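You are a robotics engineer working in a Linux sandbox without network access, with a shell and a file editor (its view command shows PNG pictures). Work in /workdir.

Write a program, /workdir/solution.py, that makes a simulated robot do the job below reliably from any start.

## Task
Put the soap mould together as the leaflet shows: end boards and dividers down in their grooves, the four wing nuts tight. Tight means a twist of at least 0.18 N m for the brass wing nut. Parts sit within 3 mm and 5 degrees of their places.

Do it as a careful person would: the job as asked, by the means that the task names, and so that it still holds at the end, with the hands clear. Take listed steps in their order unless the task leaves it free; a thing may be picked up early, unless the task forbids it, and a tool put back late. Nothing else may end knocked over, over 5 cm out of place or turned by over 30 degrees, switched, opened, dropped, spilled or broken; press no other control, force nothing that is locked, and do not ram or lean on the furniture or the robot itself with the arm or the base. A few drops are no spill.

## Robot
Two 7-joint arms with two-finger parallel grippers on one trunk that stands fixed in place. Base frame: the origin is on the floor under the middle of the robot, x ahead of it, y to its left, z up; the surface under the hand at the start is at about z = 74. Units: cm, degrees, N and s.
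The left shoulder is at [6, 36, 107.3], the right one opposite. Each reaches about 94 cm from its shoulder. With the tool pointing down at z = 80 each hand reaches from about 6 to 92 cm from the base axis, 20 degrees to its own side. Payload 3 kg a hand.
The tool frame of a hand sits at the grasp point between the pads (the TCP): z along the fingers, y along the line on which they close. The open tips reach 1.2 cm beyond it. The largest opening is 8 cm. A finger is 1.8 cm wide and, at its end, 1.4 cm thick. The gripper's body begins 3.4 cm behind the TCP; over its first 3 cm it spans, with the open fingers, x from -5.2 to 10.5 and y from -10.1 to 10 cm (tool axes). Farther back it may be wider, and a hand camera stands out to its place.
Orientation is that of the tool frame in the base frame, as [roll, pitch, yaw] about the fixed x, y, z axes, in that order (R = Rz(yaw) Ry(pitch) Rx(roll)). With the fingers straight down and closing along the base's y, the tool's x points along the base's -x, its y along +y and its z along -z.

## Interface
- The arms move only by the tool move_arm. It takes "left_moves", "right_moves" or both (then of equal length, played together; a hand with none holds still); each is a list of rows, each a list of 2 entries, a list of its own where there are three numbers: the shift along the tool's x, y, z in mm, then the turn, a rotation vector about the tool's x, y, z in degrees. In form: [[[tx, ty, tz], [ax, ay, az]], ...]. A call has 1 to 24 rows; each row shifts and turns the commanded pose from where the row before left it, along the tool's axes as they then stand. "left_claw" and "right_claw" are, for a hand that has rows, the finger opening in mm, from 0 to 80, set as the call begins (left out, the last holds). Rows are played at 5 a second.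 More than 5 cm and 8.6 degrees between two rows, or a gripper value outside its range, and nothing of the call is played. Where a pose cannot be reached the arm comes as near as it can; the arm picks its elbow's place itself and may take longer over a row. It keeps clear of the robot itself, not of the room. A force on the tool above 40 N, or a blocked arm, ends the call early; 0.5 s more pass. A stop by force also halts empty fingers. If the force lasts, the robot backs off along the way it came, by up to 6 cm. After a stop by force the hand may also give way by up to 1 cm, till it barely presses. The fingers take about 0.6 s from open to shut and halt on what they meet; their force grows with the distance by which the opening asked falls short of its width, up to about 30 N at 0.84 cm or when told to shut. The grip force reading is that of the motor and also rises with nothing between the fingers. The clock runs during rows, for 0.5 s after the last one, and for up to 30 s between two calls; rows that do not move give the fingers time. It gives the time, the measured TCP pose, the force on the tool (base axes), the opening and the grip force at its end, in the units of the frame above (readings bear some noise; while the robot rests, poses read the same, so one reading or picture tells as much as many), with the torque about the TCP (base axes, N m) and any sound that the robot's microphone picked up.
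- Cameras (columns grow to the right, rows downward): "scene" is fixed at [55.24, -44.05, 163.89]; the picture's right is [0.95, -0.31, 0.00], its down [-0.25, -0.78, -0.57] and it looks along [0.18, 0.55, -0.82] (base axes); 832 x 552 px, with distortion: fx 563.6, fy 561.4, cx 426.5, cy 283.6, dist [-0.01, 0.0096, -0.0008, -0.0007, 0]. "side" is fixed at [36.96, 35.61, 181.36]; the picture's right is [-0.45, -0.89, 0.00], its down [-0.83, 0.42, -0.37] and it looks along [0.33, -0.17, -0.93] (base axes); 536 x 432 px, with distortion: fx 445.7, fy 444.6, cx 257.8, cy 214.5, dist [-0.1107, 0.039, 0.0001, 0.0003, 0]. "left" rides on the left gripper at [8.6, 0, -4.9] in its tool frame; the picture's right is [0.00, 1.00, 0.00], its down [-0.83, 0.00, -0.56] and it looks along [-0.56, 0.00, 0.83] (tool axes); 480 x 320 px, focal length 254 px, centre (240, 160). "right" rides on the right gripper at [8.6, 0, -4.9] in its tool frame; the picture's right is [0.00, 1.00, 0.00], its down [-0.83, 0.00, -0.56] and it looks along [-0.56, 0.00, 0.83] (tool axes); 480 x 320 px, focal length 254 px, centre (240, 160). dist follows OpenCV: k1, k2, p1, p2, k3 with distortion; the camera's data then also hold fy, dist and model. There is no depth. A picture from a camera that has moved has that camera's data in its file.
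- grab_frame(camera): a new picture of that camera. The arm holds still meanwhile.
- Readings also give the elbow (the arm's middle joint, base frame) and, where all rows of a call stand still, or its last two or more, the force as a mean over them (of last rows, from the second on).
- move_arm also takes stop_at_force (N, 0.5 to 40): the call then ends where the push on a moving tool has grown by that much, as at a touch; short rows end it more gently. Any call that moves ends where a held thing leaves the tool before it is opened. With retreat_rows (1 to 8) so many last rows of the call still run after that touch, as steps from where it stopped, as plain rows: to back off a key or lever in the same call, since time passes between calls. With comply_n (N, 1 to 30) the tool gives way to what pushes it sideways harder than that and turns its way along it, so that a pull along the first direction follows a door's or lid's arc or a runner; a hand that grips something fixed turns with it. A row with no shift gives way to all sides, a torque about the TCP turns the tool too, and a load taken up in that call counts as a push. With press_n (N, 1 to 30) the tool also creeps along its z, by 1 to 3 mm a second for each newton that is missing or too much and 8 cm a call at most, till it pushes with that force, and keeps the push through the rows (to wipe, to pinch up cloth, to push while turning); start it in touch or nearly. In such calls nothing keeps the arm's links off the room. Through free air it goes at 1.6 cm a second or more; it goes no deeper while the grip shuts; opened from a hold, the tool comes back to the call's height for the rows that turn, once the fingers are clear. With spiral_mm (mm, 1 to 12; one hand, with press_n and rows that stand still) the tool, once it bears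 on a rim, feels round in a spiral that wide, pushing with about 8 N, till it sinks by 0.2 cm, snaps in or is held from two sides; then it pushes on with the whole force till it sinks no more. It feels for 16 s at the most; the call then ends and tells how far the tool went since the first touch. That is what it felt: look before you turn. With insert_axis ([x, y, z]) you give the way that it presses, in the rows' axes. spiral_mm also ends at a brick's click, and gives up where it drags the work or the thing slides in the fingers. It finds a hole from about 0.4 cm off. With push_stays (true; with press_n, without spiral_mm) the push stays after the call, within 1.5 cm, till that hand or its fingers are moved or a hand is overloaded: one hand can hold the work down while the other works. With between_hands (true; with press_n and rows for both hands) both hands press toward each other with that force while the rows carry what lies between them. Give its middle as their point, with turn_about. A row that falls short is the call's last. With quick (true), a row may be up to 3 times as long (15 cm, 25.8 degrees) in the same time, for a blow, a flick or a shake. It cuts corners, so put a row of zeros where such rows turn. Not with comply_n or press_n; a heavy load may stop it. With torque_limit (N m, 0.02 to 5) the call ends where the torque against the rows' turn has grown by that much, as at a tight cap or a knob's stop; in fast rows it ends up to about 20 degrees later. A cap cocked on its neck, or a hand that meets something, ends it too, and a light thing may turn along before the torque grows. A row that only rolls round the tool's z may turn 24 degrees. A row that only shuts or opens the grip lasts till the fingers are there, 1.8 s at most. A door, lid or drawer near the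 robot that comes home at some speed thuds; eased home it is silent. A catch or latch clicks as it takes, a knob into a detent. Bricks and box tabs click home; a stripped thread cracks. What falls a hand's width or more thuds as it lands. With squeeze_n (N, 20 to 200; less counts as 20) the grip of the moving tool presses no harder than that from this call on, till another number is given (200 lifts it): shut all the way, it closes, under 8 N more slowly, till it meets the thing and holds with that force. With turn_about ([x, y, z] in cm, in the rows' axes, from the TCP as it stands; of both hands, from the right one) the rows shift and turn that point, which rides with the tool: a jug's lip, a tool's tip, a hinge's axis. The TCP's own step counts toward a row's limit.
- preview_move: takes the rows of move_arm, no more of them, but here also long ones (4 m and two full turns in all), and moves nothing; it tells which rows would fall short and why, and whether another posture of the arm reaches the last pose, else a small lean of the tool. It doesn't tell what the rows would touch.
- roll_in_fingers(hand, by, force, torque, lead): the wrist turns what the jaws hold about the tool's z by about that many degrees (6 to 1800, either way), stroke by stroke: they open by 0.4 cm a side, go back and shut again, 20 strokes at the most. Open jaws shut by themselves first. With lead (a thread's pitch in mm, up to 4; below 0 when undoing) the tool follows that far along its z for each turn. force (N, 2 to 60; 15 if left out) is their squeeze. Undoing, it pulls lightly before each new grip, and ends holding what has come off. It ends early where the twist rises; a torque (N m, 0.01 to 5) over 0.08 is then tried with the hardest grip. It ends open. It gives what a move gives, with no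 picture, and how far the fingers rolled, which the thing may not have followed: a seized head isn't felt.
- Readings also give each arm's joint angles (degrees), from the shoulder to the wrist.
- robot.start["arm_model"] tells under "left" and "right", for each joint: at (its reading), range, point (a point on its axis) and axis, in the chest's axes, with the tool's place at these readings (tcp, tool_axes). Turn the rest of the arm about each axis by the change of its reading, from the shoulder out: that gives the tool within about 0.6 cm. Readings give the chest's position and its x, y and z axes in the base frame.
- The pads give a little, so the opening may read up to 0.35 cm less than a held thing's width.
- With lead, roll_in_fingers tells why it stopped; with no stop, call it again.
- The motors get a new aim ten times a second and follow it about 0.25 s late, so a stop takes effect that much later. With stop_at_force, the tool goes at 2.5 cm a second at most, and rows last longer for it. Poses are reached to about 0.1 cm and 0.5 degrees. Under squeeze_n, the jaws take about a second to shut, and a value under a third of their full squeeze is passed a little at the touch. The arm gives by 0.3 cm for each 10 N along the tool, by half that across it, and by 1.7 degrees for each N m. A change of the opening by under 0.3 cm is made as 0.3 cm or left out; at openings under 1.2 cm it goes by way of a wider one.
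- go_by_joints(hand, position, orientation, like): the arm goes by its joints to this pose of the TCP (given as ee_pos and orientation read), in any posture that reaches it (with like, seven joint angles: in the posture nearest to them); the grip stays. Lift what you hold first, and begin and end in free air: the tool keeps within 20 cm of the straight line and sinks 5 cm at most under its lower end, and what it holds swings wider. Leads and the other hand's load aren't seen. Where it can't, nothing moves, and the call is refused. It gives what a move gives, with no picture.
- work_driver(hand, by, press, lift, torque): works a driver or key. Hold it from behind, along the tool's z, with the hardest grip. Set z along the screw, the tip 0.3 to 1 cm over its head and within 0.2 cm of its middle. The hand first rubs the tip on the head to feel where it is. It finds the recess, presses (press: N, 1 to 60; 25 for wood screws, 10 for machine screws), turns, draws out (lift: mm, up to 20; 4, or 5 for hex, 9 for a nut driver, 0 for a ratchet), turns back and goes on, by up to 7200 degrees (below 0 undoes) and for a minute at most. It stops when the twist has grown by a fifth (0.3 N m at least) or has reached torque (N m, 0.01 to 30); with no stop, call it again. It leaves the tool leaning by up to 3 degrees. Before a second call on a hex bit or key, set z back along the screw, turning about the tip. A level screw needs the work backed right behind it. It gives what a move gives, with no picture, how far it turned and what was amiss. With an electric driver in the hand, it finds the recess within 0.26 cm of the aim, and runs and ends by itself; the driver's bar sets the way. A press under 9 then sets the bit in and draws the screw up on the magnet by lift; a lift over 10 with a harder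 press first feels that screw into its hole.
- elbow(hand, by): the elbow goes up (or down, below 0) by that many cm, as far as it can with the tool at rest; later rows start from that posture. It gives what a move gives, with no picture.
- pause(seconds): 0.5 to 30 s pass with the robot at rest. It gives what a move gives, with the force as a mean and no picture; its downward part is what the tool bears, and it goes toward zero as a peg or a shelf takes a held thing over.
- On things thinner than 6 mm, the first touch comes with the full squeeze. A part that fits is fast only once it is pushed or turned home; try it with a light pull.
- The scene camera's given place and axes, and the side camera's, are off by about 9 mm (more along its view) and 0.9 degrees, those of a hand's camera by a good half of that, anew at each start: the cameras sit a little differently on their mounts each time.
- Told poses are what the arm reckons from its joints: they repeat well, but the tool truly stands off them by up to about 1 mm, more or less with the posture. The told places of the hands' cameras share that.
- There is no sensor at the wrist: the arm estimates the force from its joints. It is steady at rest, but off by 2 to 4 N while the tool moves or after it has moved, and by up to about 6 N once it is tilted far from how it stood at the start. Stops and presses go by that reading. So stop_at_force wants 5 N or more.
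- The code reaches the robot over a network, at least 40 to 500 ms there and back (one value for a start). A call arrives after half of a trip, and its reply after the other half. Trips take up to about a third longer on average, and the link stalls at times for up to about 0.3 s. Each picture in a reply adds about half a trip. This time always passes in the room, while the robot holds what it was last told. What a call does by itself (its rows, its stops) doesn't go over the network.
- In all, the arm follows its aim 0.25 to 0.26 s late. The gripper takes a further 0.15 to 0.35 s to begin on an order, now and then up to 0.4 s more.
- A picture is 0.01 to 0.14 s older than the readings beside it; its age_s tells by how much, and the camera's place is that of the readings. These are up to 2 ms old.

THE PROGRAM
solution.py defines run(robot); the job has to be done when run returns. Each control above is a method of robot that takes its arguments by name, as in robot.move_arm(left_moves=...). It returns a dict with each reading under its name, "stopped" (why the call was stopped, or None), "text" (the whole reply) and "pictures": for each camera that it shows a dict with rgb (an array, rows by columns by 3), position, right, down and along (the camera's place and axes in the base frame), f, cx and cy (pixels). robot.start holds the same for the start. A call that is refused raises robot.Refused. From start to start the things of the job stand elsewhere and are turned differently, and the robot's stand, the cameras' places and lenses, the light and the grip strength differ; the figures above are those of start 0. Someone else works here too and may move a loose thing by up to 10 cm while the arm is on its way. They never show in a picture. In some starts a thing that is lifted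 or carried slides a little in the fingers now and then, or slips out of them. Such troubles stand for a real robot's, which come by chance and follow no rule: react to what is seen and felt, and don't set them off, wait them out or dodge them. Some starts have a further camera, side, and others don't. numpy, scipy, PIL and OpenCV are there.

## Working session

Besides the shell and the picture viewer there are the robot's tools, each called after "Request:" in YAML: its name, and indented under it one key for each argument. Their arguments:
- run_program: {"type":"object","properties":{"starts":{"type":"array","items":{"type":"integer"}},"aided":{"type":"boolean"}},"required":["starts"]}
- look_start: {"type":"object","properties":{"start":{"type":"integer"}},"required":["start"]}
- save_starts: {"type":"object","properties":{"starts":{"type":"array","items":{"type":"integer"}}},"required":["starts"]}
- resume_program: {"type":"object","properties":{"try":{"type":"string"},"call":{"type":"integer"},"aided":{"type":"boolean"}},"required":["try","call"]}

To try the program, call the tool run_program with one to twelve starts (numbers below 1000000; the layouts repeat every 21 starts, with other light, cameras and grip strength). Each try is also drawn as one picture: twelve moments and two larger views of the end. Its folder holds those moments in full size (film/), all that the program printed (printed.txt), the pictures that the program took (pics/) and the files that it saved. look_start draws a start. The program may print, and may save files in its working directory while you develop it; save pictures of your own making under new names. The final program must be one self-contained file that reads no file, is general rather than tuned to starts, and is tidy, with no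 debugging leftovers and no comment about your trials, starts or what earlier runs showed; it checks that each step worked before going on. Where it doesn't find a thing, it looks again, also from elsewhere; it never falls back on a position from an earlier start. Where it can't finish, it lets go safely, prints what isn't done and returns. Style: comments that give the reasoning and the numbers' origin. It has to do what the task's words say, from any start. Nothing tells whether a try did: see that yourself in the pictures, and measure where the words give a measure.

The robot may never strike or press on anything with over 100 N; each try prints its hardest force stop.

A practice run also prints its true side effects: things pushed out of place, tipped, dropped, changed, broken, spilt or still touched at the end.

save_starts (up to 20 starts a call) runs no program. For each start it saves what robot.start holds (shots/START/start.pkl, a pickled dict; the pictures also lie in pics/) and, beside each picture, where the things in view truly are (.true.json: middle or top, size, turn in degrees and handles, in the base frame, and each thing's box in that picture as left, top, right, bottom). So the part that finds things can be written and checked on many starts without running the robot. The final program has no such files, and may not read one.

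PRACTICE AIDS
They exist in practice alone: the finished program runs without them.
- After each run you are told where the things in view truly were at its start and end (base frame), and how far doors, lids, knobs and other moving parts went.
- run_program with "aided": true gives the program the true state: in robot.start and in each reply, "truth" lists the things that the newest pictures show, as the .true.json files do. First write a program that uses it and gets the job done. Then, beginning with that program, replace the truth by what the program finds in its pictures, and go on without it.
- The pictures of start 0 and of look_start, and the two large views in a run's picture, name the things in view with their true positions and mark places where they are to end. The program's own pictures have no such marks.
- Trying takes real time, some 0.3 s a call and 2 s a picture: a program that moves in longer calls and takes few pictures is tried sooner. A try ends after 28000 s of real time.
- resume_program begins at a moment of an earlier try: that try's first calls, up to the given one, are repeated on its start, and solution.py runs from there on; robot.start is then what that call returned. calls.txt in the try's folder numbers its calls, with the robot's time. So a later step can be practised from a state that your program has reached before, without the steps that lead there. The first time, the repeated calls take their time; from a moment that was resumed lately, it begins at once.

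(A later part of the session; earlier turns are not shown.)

```bash
cd /workdir; cat src/i_job.py; cat dev/harness.py dev/x2.py dev/build.sh
```

```text
# ---------------------------------------------------------------- the job
# x, y, z, yaw and tilt of the views. They differ in place, height and yaw, as the calibration needs.
SURVEY = {
    'left': [(60, 14, 108, 0, 8), (64, 36, 110, 0, 8), (60, 58, 108, 0, 8), (70, 50, 104, -90, 15),
             (68, 34, 102, -160, 20), (66, 26, 92, -160, 10), (66, 26, 92, -45, 0), (68, 24, 92, 70, 0),
             (68, 24, 103, 70, 10)],
    'right': [(62, -38, 108, 0, 8), (62, -14, 108, 0, 8), (68, -30, 104, 90, 15), (68, -14, 102, 170, 20),
              (66, -10, 92, 170, 10), (66, -10, 92, 60, 0), (68, -14, 92, -55, 0), (68, -16, 103, -55, 10)],
}
TILTS = (0, 5, -5, 10, -10, 15, 20, 25, 30)


def top_grips(shape):
    """Grips on the top of a standing part, the least leaning first."""
    # An end board is held high so that the fingers' links pass the divider next to it.
    depth, yaw, width, play = {SIDE: (0.7, 0, SIDE_SIZE[1], 0.6), END: (0.2, 90, END_SIZE[0], 0.35),
                               DIVIDER: (0.6, 90, DIVIDER_SIZE[0], 0.6), NUT: (0.25, 90, NUT_SPAN, 0.5)}[shape]
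    return [Grip(Pose([0, 0, shape.high[2] - depth], down(yaw + flip, tilt)), width, play)
            for tilt in TILTS for flip in (0, 180)]


# A nut on the ground is turned about its wing tips. The hand can lean from 30 degrees toward
# its camera to 52 away from it; a nut tips back onto its face from up to 43 degrees.
NUT_PICK_TILT, NUT_PLACE_TILT = -30.0, 52.0


def lying_grip(yaw, tilt):
    """Across a lying nut's wing tips (yaw 90 or -90), or from its face to its wings (0 or 180)."""
    nut = lying_nut(0, 0, 0)
    if yaw % 180:
        return Grip(nut.inverse() @ skimming(nut(WING_TIP), yaw, tilt), NUT_SPAN, 0.5)
    return Grip(nut.inverse() @ skimming(np.array([0, 0, TABLE + 0.5]), yaw, tilt), 1.9, 0.9, spread=0.7)


class Job(Hands):
    def __init__(self, robot):
        super().__init__(robot)
        self.tight = set()

    def survey(self):
        views = []
        for arm in self.arms[::-1]:
            self.use(arm)
            own = []
            for x, y, z, yaw, tilt in SURVEY[arm.name]:
                arm.travel(Pose([x, y, z], down(yaw, tilt)), claw=8.0)
                own.append(arm.look())
            if not arm.camera.seated and arm.camera.calibrate(own) < 100:
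                raise Failed(f'the {arm.name} camera could not be calibrated')
            views += own
        self.bench.find_all(views)
        self.tight &= set(self.bench.seated(NUT))

    def finish(self):
        """Looks and works in turn till a look finds nothing left to do."""
        idle, best = 0, None
        while idle < 5:
            try:
                self.survey()
                if not self.left_to_do():
                    break
                self.work()
            except Failed as reason:
                print(f'Looking again: {reason}.')
                self.let_go()
            done = len(self.bench.mould()) + len(self.tight)
            idle, best = (0, done) if best is None or done > best else (idle + 1, best)
        for arm in self.arms:
            arm.park()
        print('Not done: ' + ', '.join(self.left_to_do()) + '.' if self.left_to_do() else 'The mould is together.')

    def left_to_do(self):
        counts = [(PARTS[shape] - len(self.bench.seated(shape)), f'{shape.name}(s) not in place') for shape in (SIDE, END, DIVIDER)]
        return [f'{count} {what}' for count, what in counts + [(4 - len(self.tight), 'wing nut(s) not tight')] if count]

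    def work(self):
        """The leaflet's steps in their order."""
        self.bring_base_near()
        self.mount_sides()
        self.insert_boards(END)
        self.insert_boards(DIVIDER)
        self.fit_nuts()

    def need(self, shape):
        loose = self.bench.loose(shape)
        if not loose:
            raise Failed(f'a {shape.name} was not found')
        return loose

    # ------------------------------------------------------------ the base
    def bring_base_near(self):
        """The nuts can be turned only where the fingers reach them pointing straight down."""
        bench = self.bench
        bare = len(bench.mould()) == 1
        for _ in range(12):
            here = bench.base.pose
            if spare_reach([*here.p[:2], here.yaw], self.arms) > (0.3 if bare else -0.5):
                return
            route = BaseRoute(bench, self.arms)
            plan = bare and route.plan()
            if not plan:
                self.pull_base(route)
            elif not self.clear_way(plan[1]):
                self.steer_base(*plan[0])
        raise Failed('the base could not be brought within reach')

    def clear_way(self, states):
        """Puts aside a nut that the base would run into; False if there is none that a hand can take."""
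        for nut in self.bench.loose(NUT):
            if base_distance(states, nut.middle[None, :2])[0] < 2.6 and self.move_nut(nut, self.arms, states):
                return True
        return False

    def steer_base(self, arm, flip, states):
        base = self.bench.base
        end = HALF_TURN if abs(wrap(states[0, 2] - base.pose.yaw)) > 90 else Pose()
        grip = end @ Pose([STUD_X, 0, STUD_HEIGHT - 0.3], down(flip))
        self.use(arm).travel((base.pose @ grip).raised(8), claw=5.0)
        self.relook(arm, [base])
        arm.move((base.pose @ grip).raised(2.5))
        self.lower(arm, base.pose @ grip)
        # The fingers meet the studs at 5.8 cm; spread in one go, they would knock against them.
        for opening in (6.0, 6.6, 7.3, 8.0):
            arm.grip(opening, rows=2)
        for first in range(1, len(states), 5):
            if arm.opening > 7.4:
                break
            arrived = arm.play([standing(*state) @ end @ grip for state in states[first:first + 5]])
            led = arm.pose @ grip.inverse()
            base.pose = standing(*led.p[:2], led.yaw)
            if not (arrived and self.sees(arm, [base])) or (np.array(base.pose.gap(led)) > [1.0, 4.0]).any():
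                break
        arm.grip(5.0)
        arm.move(arm.aim.raised(8), step=2.5)
        self.relook(arm, [base])

    def pull_base(self, route):
        """Drags the base 5 cm by a bare stud or by a side, where no hand can steer it."""
        bench, base = self.bench, self.bench.base
        sides = bench.seated(SIDE)
        handles = [Grip(side_seat(k) @ grip.pose, grip.width, 0.4) for k in sides for grip in top_grips(SIDE)]
        handles += [Grip(Pose(stud - 0.3 * UP, down(yaw, tilt)), 2 * STUD_RADIUS, 0.7)
                    for tilt in (0, 15, 30) for yaw in range(0, 360, 30) for stud in STUDS if int(stud[1] > 0) not in sides]
        relief, choices = Relief(bench, bench.mould()), []
        for arm, bearing in itertools.product(self.arms, range(0, 360, 30)):
            shift = turn([0, 0, bearing]) @ [5.0, 0, 0]
            able = np.all([self.can_come_down(arm, relief, [(base.pose @ h.pose).shifted(by) for h in handles], 3.2)
                           for by in (0 * shift, shift)], 0)
            for handle in itertools.compress(handles, able):
                path, index = route.pulled(handle.pose.p, shift[:2])
                if route.hard[index].min() > min(0.5, route.hard[route.start] - 0.1):
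                    # Nearer is better; a lean costs a little.
                    merit = (route.spare[index][-1] - 0.3 * np.linalg.norm(path[-1, :2] - [62, 0])
                             - 0.01 * np.linalg.norm(handle.pose.tool_lean) + 0.5 * min(route.soft[index].min(), 1))
                    choices.append((merit, arm, handle, shift, path))
        if not choices:
            raise Failed('no hand can move the base')
        _, arm, handle, shift, path = max(choices, key=lambda choice: choice[0])
        if self.clear_way(path):
            return
        self.close_on(arm, bench.mould(), handle)
        arm.move(arm.aim.shifted(shift), step=0.4, settle=1)
        arm.grip(handle.opening)
        arm.move(arm.aim.raised(8), step=2.5)
        bench.place_mould(standing(*path[-1]))
        if not self.sees(arm, bench.mould()):
            self.find_mould(arm)

    def find_mould(self, arm):
        """Looks for the mould from higher up, with or without a load in the hand."""
        views, middle = [], self.bench.base.pose.p
        for swing in (-40, 0, 40):
            bearing = heading(middle - arm.kinematics.shoulder)
            # From 16 cm short of it the camera has the mould in the middle of its picture.
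            place = np.clip(middle + turn([0, 0, bearing + swing]) @ [-4, 0, 0], [self.bench.front + 7, -40, 0], [70, 40, 0])
            arm.travel(Pose(place + 97 * UP, turn([0, 0, bearing + swing - arm.aim.tool_yaw]) @ arm.aim.R))
            views.append(arm.look())
        self.bench.follow_mould(views, arm.name)

    def over_mould(self, arm, seat):
        """Carries the load to a pose in the base's frame, following the mould if someone has moved it."""
        for _ in range(3):
            goal = self.bench.base.pose @ seat @ arm.load.pose.inverse()
            if not arm.kinematics.reaches([goal])[0]:
                raise Failed('the mould is out of reach')
            arm.travel(goal)
            if self.sees(arm, self.bench.mould()):
                return
            self.find_mould(arm)
        raise Failed('the mould keeps moving')

    # ------------------------------------------------------------ sides and boards
    def mount_sides(self):
        bench = self.bench
        while free := sorted({0, 1} - set(bench.seated(SIDE))):
            loose = self.need(SIDE)
            plans = {(side, k): self.choose(side, top_grips(SIDE), [bench.base.pose @ side_seat(k)], self.arms)
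                     for side in loose for k in free}

            def lean(pair):
                return np.linalg.norm(plans[pair][1].pose.tool_lean) if plans[pair] else 99
            # Which side goes where decides how far the hand has to lean.
            pairs = min((list(zip(loose, seats)) for seats in itertools.permutations(free)),
                        key=lambda pairs: sum(map(lean, pairs)))
            side, k = min(pairs, key=lean)
            if not plans[side, k]:
                self.fetch(side)
                continue
            arm, grip, _ = plans[side, k]
            self.take(arm, side, grip)
            self.insert(arm, k, side_seat(k), STUD_TOP - FLOOR, lambda view: bench.base.pose @ side_seat(k))

    def insert_boards(self, shape):
        bench = self.bench
        while free := [k for k in range(6) if BOARDS[k] is shape and k not in bench.seated(shape)]:
            seats = [(k, board_seat(k) @ way) for k in free for way in (Pose(), HALF_TURN)]
            goals = [bench.base.pose @ seat for _, seat in seats]
            plans = [(self.choose(board, top_grips(shape), goals, self.arms[::-1]), board) for board in self.need(shape)]
            if not any(plan for plan, _ in plans):
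                self.fetch(plans[0][1])
                continue
            # The board that needs most lean has the first choice of grooves.
            (arm, grip, goal), board = max((p for p in plans if p[0]), key=lambda p: np.linalg.norm(p[0][1].pose.tool_lean))
            k, seat = seats[goals.index(goal)]
            self.take(arm, board, grip)
            self.insert(arm, k, seat, SIDE_SIZE[2], lambda view: self.between_grooves(arm, view, k) @ Pose(R=seat.R))

    def fetch(self, thing):
        raise Failed(f'no hand can bring the {thing.shape.name} to its place')

    def between_grooves(self, arm, view, k):
        """Where a board belongs, from its two grooves as they stand: the sides have play on the studs."""
        ends = []
        for seat, side in sorted(self.bench.seated(SIDE).items()):
            fit([side], [view], self.bench.scene(arm.name), (0.05, 0.05, 0.0, 0.0, 0.0, 0.15), (0.2, 0.15))
            ends.append(side.pose([GROOVE_X[k] * (1, -1)[seat], 0, 0]))
        return Pose(np.mean(ends, 0), turn([0, 0, heading(ends[1] - ends[0]) - 90]))

    def insert(self, arm, k, seat, depth, place):
        """Slides the load down its studs or grooves, which are `depth` long."""
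        bench, thing = self.bench, arm.load
        self.over_mould(arm, seat.raised(depth + 2.2))

        def over_seat(view):
            self.relook(arm, bench.mould(), view=view)
            return place(view).raised(depth + 0.3)
        self.line_up(arm, over_seat)
        top = arm.aim
        # If it catches, the arm gives: 3 mm too far make 6 N.
        arm.move(top.raised(-0.65), step=0.15, settle=1)
        if arm.look().tool.p[2] > top.p[2] - 0.5:
            arm.play([arm.aim], press_n=6, spiral_mm=3, insert_axis=(-arm.aim.R[2]).tolist())
            arm.aim = arm.look().tool
            if arm.aim.p[2] > top.p[2] - 0.6:
                raise Failed(f'the {thing.shape.name} did not go in')
        arm.move(arm.aim.at_height(top.p[2] - depth - 0.45), step=0.4, settle=1, stop_at_force=10)
        self.release(arm)
        # Let go of, it slides the rest of the way by its weight.
        thing.pose = place(arm.look())
        self.relook(arm, [thing], SEATED)
        if not bench.sits(thing, k):
            raise Failed(f'the {thing.shape.name} is not right down')
        thing.seat = k

    # ------------------------------------------------------------ nuts
    def spots(self, thing, arms, route=()):
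        """Bare places on the table that one of these arms reaches with ease, those near the mould first."""
        bench = self.bench
        xy = bench.fine.xy[::10, ::10].reshape(-1, 2)
        relief = Relief(bench, [thing])
        radii = np.array([arm.kinematics.radius(xy) for arm in arms])
        xy = xy[(relief.at(relief.room, xy) > 5) & bench.on_table(xy, 7) & ((radii > 52) & (radii < 76)).any(0)]
        if len(route):
            xy = xy[base_distance(route, xy) > 6]
        return xy[np.argsort(np.linalg.norm(xy - bench.base.pose.p[:2], axis=1))]

    def move_nut(self, nut, arms, route=()):
        """Takes a nut one step nearer to standing where one of these arms can take it; False if no hand can."""
        spots, yaws = self.spots(nut, arms, route), range(0, 360, 30)
        if nut.pose.lean < 20:
            return self.carry(nut, top_grips(NUT), [standing(*xy, yaw) for xy in spots for yaw in yaws])
        turning = lying_grip(90, NUT_PICK_TILT)
        R = turn([NUT_LYING_TILT + NUT_PICK_TILT - NUT_PLACE_TILT, 0, 0])
        if self.carry(nut, [turning], [resting(NUT, xy, turn([0, 0, yaw]) @ R) for xy in spots for yaw in yaws]):
            nut.pose = standing(*nut.pose.p[:2], nut.pose.yaw)
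            return True
        # Else it is laid where that grip can be had.
        relief = Relief(self.bench, [nut])
        goals = [lying_nut(*xy, yaw) for xy in spots[:100] for yaw in yaws]
        able = [self.can_come_down(arm, relief, [goal @ turning.pose for goal in goals], turning.opening + 0.8) for arm in arms]
        grips = [lying_grip(yaw + flip, tilt) for yaw in (90, 0) for tilt in (0, 10, -10, 20, -20, 30, 40) for flip in (0, 180)]
        return self.carry(nut, grips, list(itertools.compress(goals, np.any(able, 0))))

    def fit_nuts(self):
        bench = self.bench
        for _ in range(24):
            free = [k for k in range(4) if k not in self.tight]
            if not free:
                return
            radii = {(arm, k): arm.kinematics.radius(bench.base.pose(STUDS[k])) for arm in self.arms for k in free}
            reaching = [pair for pair in radii if radii[pair] < Kinematics.UPRIGHT_REACH + 0.6]
            if not reaching:
                raise Failed('the mould is out of reach')
            if begun := [(arm, k) for arm, k in reaching if k in bench.seated(NUT)]:
                self.screw_down(*begun[0])
                continue
            nuts = sorted(self.need(NUT), key=lambda nut: nut.pose.lean)
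            ready = [(nut, arm, k, grip) for nut in nuts if nut.pose.lean < 20 for arm, k in reaching
                     for grip in top_grips(NUT)[:2]
                     if self.can_come_down(arm, Relief(bench, [nut]), [nut.pose @ grip.pose], grip.opening)[0]]
            if ready:
                nut, arm, k, grip = ready[0]
                self.take(arm, nut, grip)
                self.start_thread(arm, k)
            elif not any(self.move_nut(nut, [reaching[0][0]]) for nut in nuts):
                raise Failed('no hand can take a wing nut')
        raise Failed('the wing nuts are not all on')

    def start_thread(self, arm, k):
        """Sets the held nut on its stud and turns it, pressing lightly, till the thread has it."""
        bench, nut = self.bench, arm.load

        def over_stud(height):
            stud = bench.base.pose(STUDS[k])
            return Pose.flat(*stud + height * UP, arm.first_yaw(stud) + (Pose(R=down(0)) @ nut.pose).yaw)

        def seen_over_stud(view):
            self.relook(arm, bench.mould(), view=view)
            return over_stud(0.3)
        for _ in range(3):
            self.over_mould(arm, bench.base.pose.inverse() @ over_stud(2.5))
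            self.line_up(arm, seen_over_stud)
            # The arm gives, so 3.5 mm too far press with about 7 N.
            arm.move(arm.aim.raised(-0.65), step=0.15, settle=1)
            before = arm.look().tool.p[2]
            arm.screw(bench.base.pose(STUDS[k]), 300, sink=300 / 360 * PITCH)
            tool = arm.look().tool
            print('    sank', before - tool.p[2])
            # Five sixths of a turn draw it down by 1 mm.
            if before - tool.p[2] > 0.06:
                arm.move(arm.aim.at_height(tool.p[2]))
                self.release(arm)
                self.relook(arm, [nut], SEATED)
                if not bench.sits(nut, k):
                    raise Failed('the wing nut did not stay on its stud')
                nut.seat = k
                return
        raise Failed('the wing nut did not take the thread')

    def screw_down(self, arm, k):
        """Turns a nut half a turn at a time till it is tight.

        The pads close on its body, so that their edges bear on the wings: held by its
        wing tips it slides out at about 0.35 N m.
        """
        bench = self.bench
        nut = bench.seated(NUT)[k]

        def grip():
            first = arm.first_yaw(nut.pose.p)
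            return Pose([*nut.pose.p[:2], RIM + 1.5], down(first - (first - nut.pose.yaw) % 180))
        self.use(arm).travel(grip().raised(6), claw=NUT_SPAN + 1.2)
        self.relook(arm, bench.mould())
        self.relook(arm, [nut], SEATED)
        arm.travel(grip().raised(3))
        self.lower(arm, grip())
        firm = 0
        # The stud stands 7 mm over the rim, which makes 11 half turns.
        for _ in range(15):
            if not 0.2 < arm.grip(0, rows=5) < 1.9:
                raise Failed('the fingers missed the wing nut')
            yaw, slack = arm.pose.tool_yaw, arm.torque[2]
            # The reading wavers by 0.3 N m, and at 0.9 the mould would turn on the table.
            free = arm.screw(arm.aim.p, min(180, arm.turn_left()), torque_limit=0.42)
            twist, turned = arm.torque[2] - slack, (yaw - arm.pose.tool_yaw) % 360
            print('    twist', twist, turned, free)
            arm.grip(NUT_SPAN + 1.2)
            # It is tight when a second go meets the same twist at once.
            firm = 0 if twist < 0.3 else firm + 1 if turned < 70 else 1
            if firm == 2:
                break
            # Under load the wings lag 15 degrees behind the pads.
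            arm.roll(-15 * bool(firm) - 180 * (arm.turn_left() < 110))
        arm.move(arm.aim.raised(7), step=2.0)
        nut.pose = Pose.flat(*nut.pose.p[:2], RIM, arm.aim.tool_yaw + 15)
        self.relook(arm, [nut], (0.2, 0.2, 0.3, 0.5, 0.5, 15.0))
        if firm < 2 or nut.pose.p[2] > RIM + 0.3:
            raise Failed('the wing nut did not come tight')
        self.tight.add(k)


def run(robot):
    job = Job(robot)
    job.finish()


# ================= dev harness
import pickle,sys,os,time,io
np.set_printoptions(precision=2,suppress=True,linewidth=200)
class Proxy:
    def __init__(s,robot,n=0): s.r=robot; s.n=n; s.start=robot.start; s.Refused=robot.Refused; s.clock=0; s.truth={}
    def __getattr__(s,k):
        f=getattr(s.r,k)
        def g(**kw):
            s.n+=1; out=f(**kw); s.clock=out.get('clock',s.clock); s.last=out
            if k=='move_arm': s.lastmove=out
            return out
        return g
SHAPES=dict(BASE=BASE,SIDE=SIDE,END=END,DIVIDER=DIVIDER,NUT=NUT,BLOCK=BLOCK)
class Pk(pickle.Pickler):
    def persistent_id(s,o):
        if isinstance(o,Proxy): return 'robot'
        if isinstance(o,Shape): return [k for k,v in SHAPES.items() if v is o][0]
        if isinstance(o,type) and globals().get(o.__name__) is o and o.__module__==__name__: return 'class:'+o.__name__
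        if isinstance(o,Grid): return 'grid:%r'%o.cell
class Un(pickle.Unpickler):
    def persistent_load(s,i):
        if i=='robot': return PROXY
        if i.startswith('class:'): return globals()[i[6:]]
        if i.startswith('grid:'): return Grid(float(i[5:]))
        return SHAPES[i]
def dump(o,f):
    with open(f,'wb') as fh: Pk(fh).dump(o)
def load(f): return Un(open(f,'rb')).load()
def checkpoint(job,tag=''):
    dump((job,PROXY.n),f'state_{PROXY.n}.pkl'); print(f'[checkpoint {PROXY.n} t={PROXY.clock}] {tag}')
def begin(robot,state=None):
    global PROXY
    PROXY=Proxy(robot)
    if state:
        job,PROXY.n=load(state); return job
    return Job(PROXY)
import traceback
VERBOSE=True; OVERLAY=True; DUMP=True
def pstr(p): return f'{p.p} r{turn_vector(p.R if p.R[2,2]>-0.3 else p.R@np.diag([-1.,1,-1]))}'
_play=Arm.play
def play(self,poses,claw=None,**o):
    ok=_play(self,poses,claw,**o)
    if VERBOSE: print(f'{PROXY.n} t{PROXY.clock} {self.name[0]} {sys._getframe(1).f_code.co_name}<{sys._getframe(2).f_code.co_name} n{len(poses)} p{self.pose.p} e{self.pose.p-poses[-1].p} F{self.force} Tz{self.torque[2]} o{self.opening}'+(f' STOP {self.stopped[:70]}' if self.stopped else '')+''.join(' SOUND '+l for l in PROXY.lastmove['text'].split('\n') if 'sound' in l.lower() or 'hear' in l.lower()))
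    return ok
Arm.play=play
_fit=fit
def fit(things,views,scene,freedom=STANDING,reaches=TRACKING):
    if len(views)==1 and DUMP:
        v=views[0]; v2=object.__new__(View); v2.__dict__={k:x for k,x in v.__dict__.items() if k not in('colours','materials','clear','dbg')}
        v2.rgb=None; blob=io.BytesIO(); Pk(blob).dump((things,v2,scene,freedom,reaches))
        if not hasattr(v,'saved'): v.saved=PROXY.n; v.count=0; cv2.imwrite(f'v_{v.saved:04d}.png',v.rgb[...,::-1])
        open(f'v_{v.saved:04d}_{v.count}.pkl','wb').write(blob.getvalue()); v.count+=1
    before=things[0].pose; sh=_fit(things,views,scene,freedom,reaches); t=things[0]
    if len(views)==1:
        if VERBOSE: print(f'    fit {t.shape.name}{"+%d"%(len(things)-1) if len(things)>1 else ""} {"held" if t.holder else ""} share {sh:.2f} {pstr(t.pose)} d{t.pose.p-before.p} {turn_vector(t.pose.R@before.R.T)}')
        if OVERLAY:
            v=views[0]
            if not hasattr(v,'dbg'): v.dbg=cv2.resize(v.rgb,None,fx=2,fy=2,interpolation=cv2.INTER_CUBIC); v.num=PROXY.n
            for th in things:
                i,o,g=edge_offsets(v,th,[x for x in scene if x not in things]+things,0.2)
                for p,oo in zip(v.project(th.seen_from(v)(th.shape.points[i])),o):
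                    cv2.circle(v.dbg,tuple(np.round((p+.5)*2-.5).astype(int)),1,(0,255,0) if abs(oo)<1.5 else (255,0,255),-1)
            cv2.imwrite(f'fit_{v.num:04d}.jpg',v.dbg[...,::-1])
    return sh
_find_all=Bench.find_all
def find_all(self,views):
    strip=[]
    for v in views:
        v2=object.__new__(View); v2.__dict__={k:x for k,x in v.__dict__.items() if k not in('colours','materials','clear','dbg')}; strip.append(v2)
    dump((strip,self),f'survey_{PROXY.n}.pkl'); t0=time.process_time()
    try: _find_all(self,views)
    finally: print(f'survey {PROXY.n} took {time.process_time()-t0:.1f}',[(t.shape.name,t.seat,t.middle.round(1).tolist()) for t in self.things])
Bench.find_all=find_all
def _wrap(name):
    f=getattr(Job,name)
    def g(self,*a,**k):
        print(f'== {name} {PROXY.n} t={PROXY.clock}',[x.shape.name if isinstance(x,Thing) else x.name if isinstance(x,(Arm,Shape)) else x for x in a if isinstance(x,(Thing,Arm,int,Shape))])
        if name in('mount_sides','insert_boards','fit_nuts','survey') and PROXY.n>5: dump((self,PROXY.n),f'state_{PROXY.n}.pkl')
        return f(self,*a,**k)
    setattr(Job,name,g)
for _n in 'survey steer_base pull_base find_mould mount_sides insert_boards fit_nuts take insert move_nut start_thread screw_down let_go'.split(): _wrap(_n)
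_print=print; _LOG=None
def print(*a,**k):
    global _LOG
    if _LOG is None: _LOG=open('log.txt','w')
    _print(*a,file=_LOG,flush=True)
    if a and isinstance(a[0],str) and (a[0].startswith('[') or a[0].startswith('!')) or sys._getframe(1).f_code.co_name in('run','finish','let_go'): _print(*a,f'({PROXY.n})')
def run(robot):
    job=begin(robot)
    try: job.finish()
    except Exception: print(traceback.format_exc()[-500:])
#!/bin/bash
# build.sh main.py : dev build; prints go to log.txt in the run folder
cd /workdir; cat src/*.py dev/harness.py $1 > solution.py; python3 -m py_compile solution.py
```

```bash
cd /workdir; dev/build.sh dev/x2.py
```

```text
(no output)
```

Request:
run_program:
  starts: [20,1]

```text
start 20: the program ran to its end; ended at 935 s after 466 calls; force stops 0; side effects: mould nut on the floor; picture: runs/029_start20/film.png
truly, at the start (base frame, cm): mould base middle [73.9, -5.5, 77.8], turned 6.0 degrees; mould side middle [75.5, 34.1, 76.6], turned 0.0 degrees; mould side middle [71.2, 51.2, 76.6], turned -104.0 degrees; end board middle [70.3, -24.2, 77.4], turned -92.0 degrees; mould divider middle [70.1, -28.2, 78.3], turned -92.0 degrees; mould divider middle [70.0, -32.2, 78.3], turned -92.0 degrees; mould divider middle [69.9, -36.2, 78.3], turned -92.0 degrees; mould divider middle [69.8, -40.2, 78.3], turned -92.0 degrees; end board middle [69.7, -44.2, 77.4], turned -92.0 degrees; brass wing nut middle [84.0, 16.8, 74.6], turned 160.0 degrees; brass wing nut middle [88.0, 25.4, 74.6], turned -31.0 degrees; brass wing nut middle [88.0, 8.2, 74.6], turned -41.0 degrees; brass wing nut middle [79.8, 28.3, 74.6], turned 35.0 degrees; slotted block middle [70.0, -34.2, 75.2], turned -92.0 degrees
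truly, at the end (base frame, cm): mould base middle [68.2, -0.5, 77.8], turned -69.0 degrees; mould side middle [72.6, 1.2, 78.4], turned 111.0 degrees; mould side middle [63.8, -2.2, 78.4], turned -69.0 degrees; end board middle [72.0, -10.1, 78.4], turned 111.0 degrees; mould divider middle [70.5, -6.0, 79.3], turned 112.0 degrees; mould divider middle [69.0, -2.3, 79.3], turned 112.0 degrees; mould divider middle [67.6, 1.4, 79.3], turned 111.0 degrees; mould divider middle [66.0, 5.1, 79.3], turned 111.0 degrees; end board middle [64.5, 9.1, 78.4], turned 112.0 degrees; brass wing nut middle [84.0, 16.8, 74.6], turned 160.0 degrees; brass wing nut middle [59.1, 9.7, 82.0], turned 80.0 degrees; brass wing nut middle [88.0, 8.2, 74.6], turned -41.0 degrees; brass wing nut middle [57.3, 26.0, 0.6], turned 166.0 degrees; slotted block middle [70.0, -34.2, 75.2], turned -92.0 degrees; leaflet middle [103.7, 9.6, 87.3], turned -89.0 degrees
Looking again: the right arm did not get to [67.7  1.4 89.5]: stopped in row 5 (right hand): the held thing left the tool; the commanded pose is now the measured one. (182)
Looking again: the left hand met something at [80.  28.1 75.3]. (307)
Looking again: the wing nut is not where it was. (350)
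solution.py:276: RuntimeWarning: invalid value encountered in scalar divide
  return self.play([self.aim @ Pose(R=turn([0, 0, angle * min(k + 1, count) / count])) for k in range(count + 1)])
  r = _umath_linalg.det(a, signature=signature)
    u, s, vh = gufunc(a, signature=signature)
               ~~~~~~^^^^^^^^^^^^^^^^^^^^^^^^
    raise LinAlgError("SVD did not converge")
numpy.linalg.LinAlgError: SVD did not converge
 (466)

start 1: the program ran to its end; ended at 863 s after 474 calls; force stops 0; side effects: none; picture: runs/029_start1/film.png
truly, at the start (base frame, cm): mould base middle [62.2, 2.6, 77.8], turned 96.0 degrees; mould side middle [73.0, 27.6, 76.6], turned -4.0 degrees; mould side middle [80.7, 41.4, 76.6], turned -3.0 degrees; end board middle [85.0, -20.3, 77.4], turned -105.0 degrees; mould divider middle [84.0, -24.2, 78.3], turned -105.0 degrees; mould divider middle [83.0, -28.1, 78.3], turned -105.0 degrees; mould divider middle [81.9, -31.9, 78.3], turned -105.0 degrees; mould divider middle [80.9, -35.8, 78.3], turned -105.0 degrees; end board middle [79.9, -39.7, 77.4], turned -105.0 degrees; brass wing nut middle [77.1, 5.7, 74.6], turned -179.0 degrees; brass wing nut middle [71.7, 48.2, 74.6], turned -135.0 degrees; brass wing nut middle [76.8, 33.9, 74.6], turned 170.0 degrees; brass wing nut middle [78.8, -4.2, 74.6], turned -51.0 degrees; slotted block middle [82.4, -30.0, 75.2], turned -105.0 degrees
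truly, at the end (base frame, cm): mould base middle [62.3, 2.6, 77.8], turned 96.0 degrees; mould side middle [57.6, 2.2, 78.4], turned -84.0 degrees; mould side middle [66.9, 3.1, 78.4], turned 96.0 degrees; end board middle [63.4, -7.6, 78.4], turned -84.0 degrees; mould divider middle [82.3, -0.8, 74.2], turned -130.0 degrees; mould divider middle [62.2, 4.7, 79.3], turned -84.0 degrees; mould divider middle [62.5, 0.7, 79.3], turned -84.0 degrees; mould divider middle [62.9, -3.3, 79.3], turned -84.0 degrees; end board middle [61.2, 12.9, 78.4], turned -84.0 degrees; brass wing nut middle [77.1, 5.7, 74.6], turned -179.0 degrees; brass wing nut middle [71.7, 48.2, 74.6], turned -135.0 degrees; brass wing nut middle [76.8, 33.9, 74.6], turned 170.0 degrees; brass wing nut middle [78.8, -4.3, 74.6], turned -50.0 degrees
Looking again: the right arm did not get to [62.8 -3.3 89.5]: stopped in row 4 (right hand): the held thing left the tool; the commanded pose is now the measured one. (127)
Looking again: the divider is not where it was. (226)
Looking again: the right arm did not get to [61.7  8.6 89.7]: None. (273)
Looking again: the right arm did not get to [61.7  8.6 89.7]: None. (322)
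Looking again: the right arm did not get to [61.7  8.6 89.6]: None. (371)
Looking again: the right arm did not get to [61.7  8.6 89.6]: None. (420)
Looking again: the right arm did not get to [61.7  8.6 89.6]: stopped in row 10 (right hand): the held thing left the tool; the commanded pose is now the measured one. (469)
Not done: 1 divider(s) not in place, 4 wing nut(s) not tight. (474)
```

```bash
cd /workdir; grep -n -v "^    fit\|travel<survey" runs/029_start20/log.txt | sed -n '1,400p' | cut -c1-200 | grep -n "==\|Looking\|STOP\|SOUND\|sank\|twist" | head -100
```

```text
1:1:== survey 2 t=0 []
19:36:== steer_base 38 t=65.0 ['left', 180]
32:54:== steer_base 55 t=113.0 ['left', 180]
43:68:== mount_sides 68 t=143.1 []
44:69:== take 68 t=143.1 ['left', 'side']
49:75:== insert 74 t=154.6 ['left', 0]
63:99:== take 92 t=178.8 ['left', 'side']
68:105:== insert 98 t=191.1 ['left', 1]
77:120:== insert_boards 111 t=211.0 ['end board']
78:121:== take 111 t=211.0 ['right', 'end board']
84:128:== insert 119 t=229.5 ['right', 0]
93:149:== take 133 t=251.0 ['right', 'end board']
98:155:== insert 139 t=264.8 ['right', 5]
107:176:== insert_boards 153 t=286.7 ['divider']
108:177:== take 153 t=286.7 ['right', 'divider']
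113:183:== insert 159 t=300.0 ['right', 1]
124:210:== take 175 t=323.9 ['right', 'divider']
129:216:== insert 181 t=337.2 ['right', 2]
130:217:182 t339.6 r travel<over_mould n27 p[ 69.8  -35.5   90.13] e[  2.13 -36.94   0.65] F[-0.5  0.   0.4] Tz-0.22 o0.0 STOP stopped in row 5 (right hand): the held thing left the tool; the comma
131:218:Looking again: the right arm did not get to [67.7  1.4 89.5]: stopped in row 5 (right hand): the held thing left the tool; the commanded pose is now the measured one.
132:219:== let_go 182 t=339.6 []
135:222:== survey 186 t=344.2 []
158:262:== mount_sides 221 t=408.3 []
159:263:== insert_boards 221 t=408.3 ['end board']
160:264:== insert_boards 221 t=408.3 ['divider']
161:265:== take 221 t=408.3 ['right', 'divider']
167:272:== insert 228 t=429.0 ['right', 2]
178:299:== take 244 t=453.8 ['right', 'divider']
183:305:== insert 250 t=467.2 ['right', 3]
197:339:== take 269 t=495.1 ['right', 'divider']
202:345:== insert 275 t=508.3 ['right', 4]
211:366:== fit_nuts 289 t=530.8 []
212:367:== move_nut 289 t=530.8 ['wing nut']
213:368:== move_nut 289 t=530.8 ['wing nut']
214:369:== take 289 t=530.8 ['left', 'wing nut']
224:381:== move_nut 303 t=562.4 ['wing nut']
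225:382:== move_nut 303 t=562.4 ['wing nut']
226:383:== take 303 t=562.4 ['left', 'wing nut']
229:387:307 t573.1 l move<lower n9 p[80.01 28.09 75.27] e[-0.02 -0.04 -0.03] F[-0.9 -0.2  0.7] Tz0.04 o4.75 STOP stopped in row 9 (left hand): the force on the tool changed by as much
230:388:Looking again: the left hand met something at [80.  28.1 75.3].
231:389:== let_go 307 t=573.1 []
234:392:== survey 311 t=578.8 []
266:441:== mount_sides 347 t=642.1 []
267:442:== insert_boards 347 t=642.1 ['end board']
268:443:== insert_boards 347 t=642.1 ['divider']
269:444:== fit_nuts 347 t=642.1 []
270:445:== move_nut 347 t=642.1 ['wing nut']
271:446:== take 347 t=642.1 ['left', 'wing nut']
273:449:Looking again: the wing nut is not where it was.
274:450:== let_go 350 t=655.3 []
277:453:== survey 354 t=660.9 []
309:502:== mount_sides 390 t=725.5 []
310:503:== insert_boards 390 t=725.5 ['end board']
311:504:== insert_boards 390 t=725.5 ['divider']
312:505:== fit_nuts 390 t=725.5 []
313:506:== move_nut 390 t=725.5 ['wing nut']
314:507:== take 390 t=725.5 ['left', 'wing nut']
323:518:== take 403 t=759.4 ['left', 'wing nut']
328:524:== start_thread 410 t=774.9 ['left', 0]
335:536:    sank 0.23213859149051075
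339:541:== screw_down 425 t=801.0 ['left', 0]
345:549:    twist -0.07 180.40000000000003 True
350:554:    twist 0.09 180.1001745331467 True
355:559:    twist 0.019999999999999997 179.8003490665593 True
360:564:    twist -0.049999999999999996 179.69938913166047 True
365:569:    twist -0.13 180.00017453314672 True
370:574:    twist -0.009999999999999995 180.39947639630657 True
375:579:    twist 0.04000000000000001 179.89973819994765 True
380:584:    twist -0.1 179.89982546685331 True
384:588:465 t932.3 l screw<screw_down n23 p[59.07  9.8  82.7 ] e[ 0.03 -0.03  0.19] F[ 0.1 -0.2 -0.6] Tz-0.04 o1.29 STOP stopped in row 23 (left hand): the torque grew by the amount asked; th
385:589:    twist 0.049999999999999996 178.50017453314675 False
```

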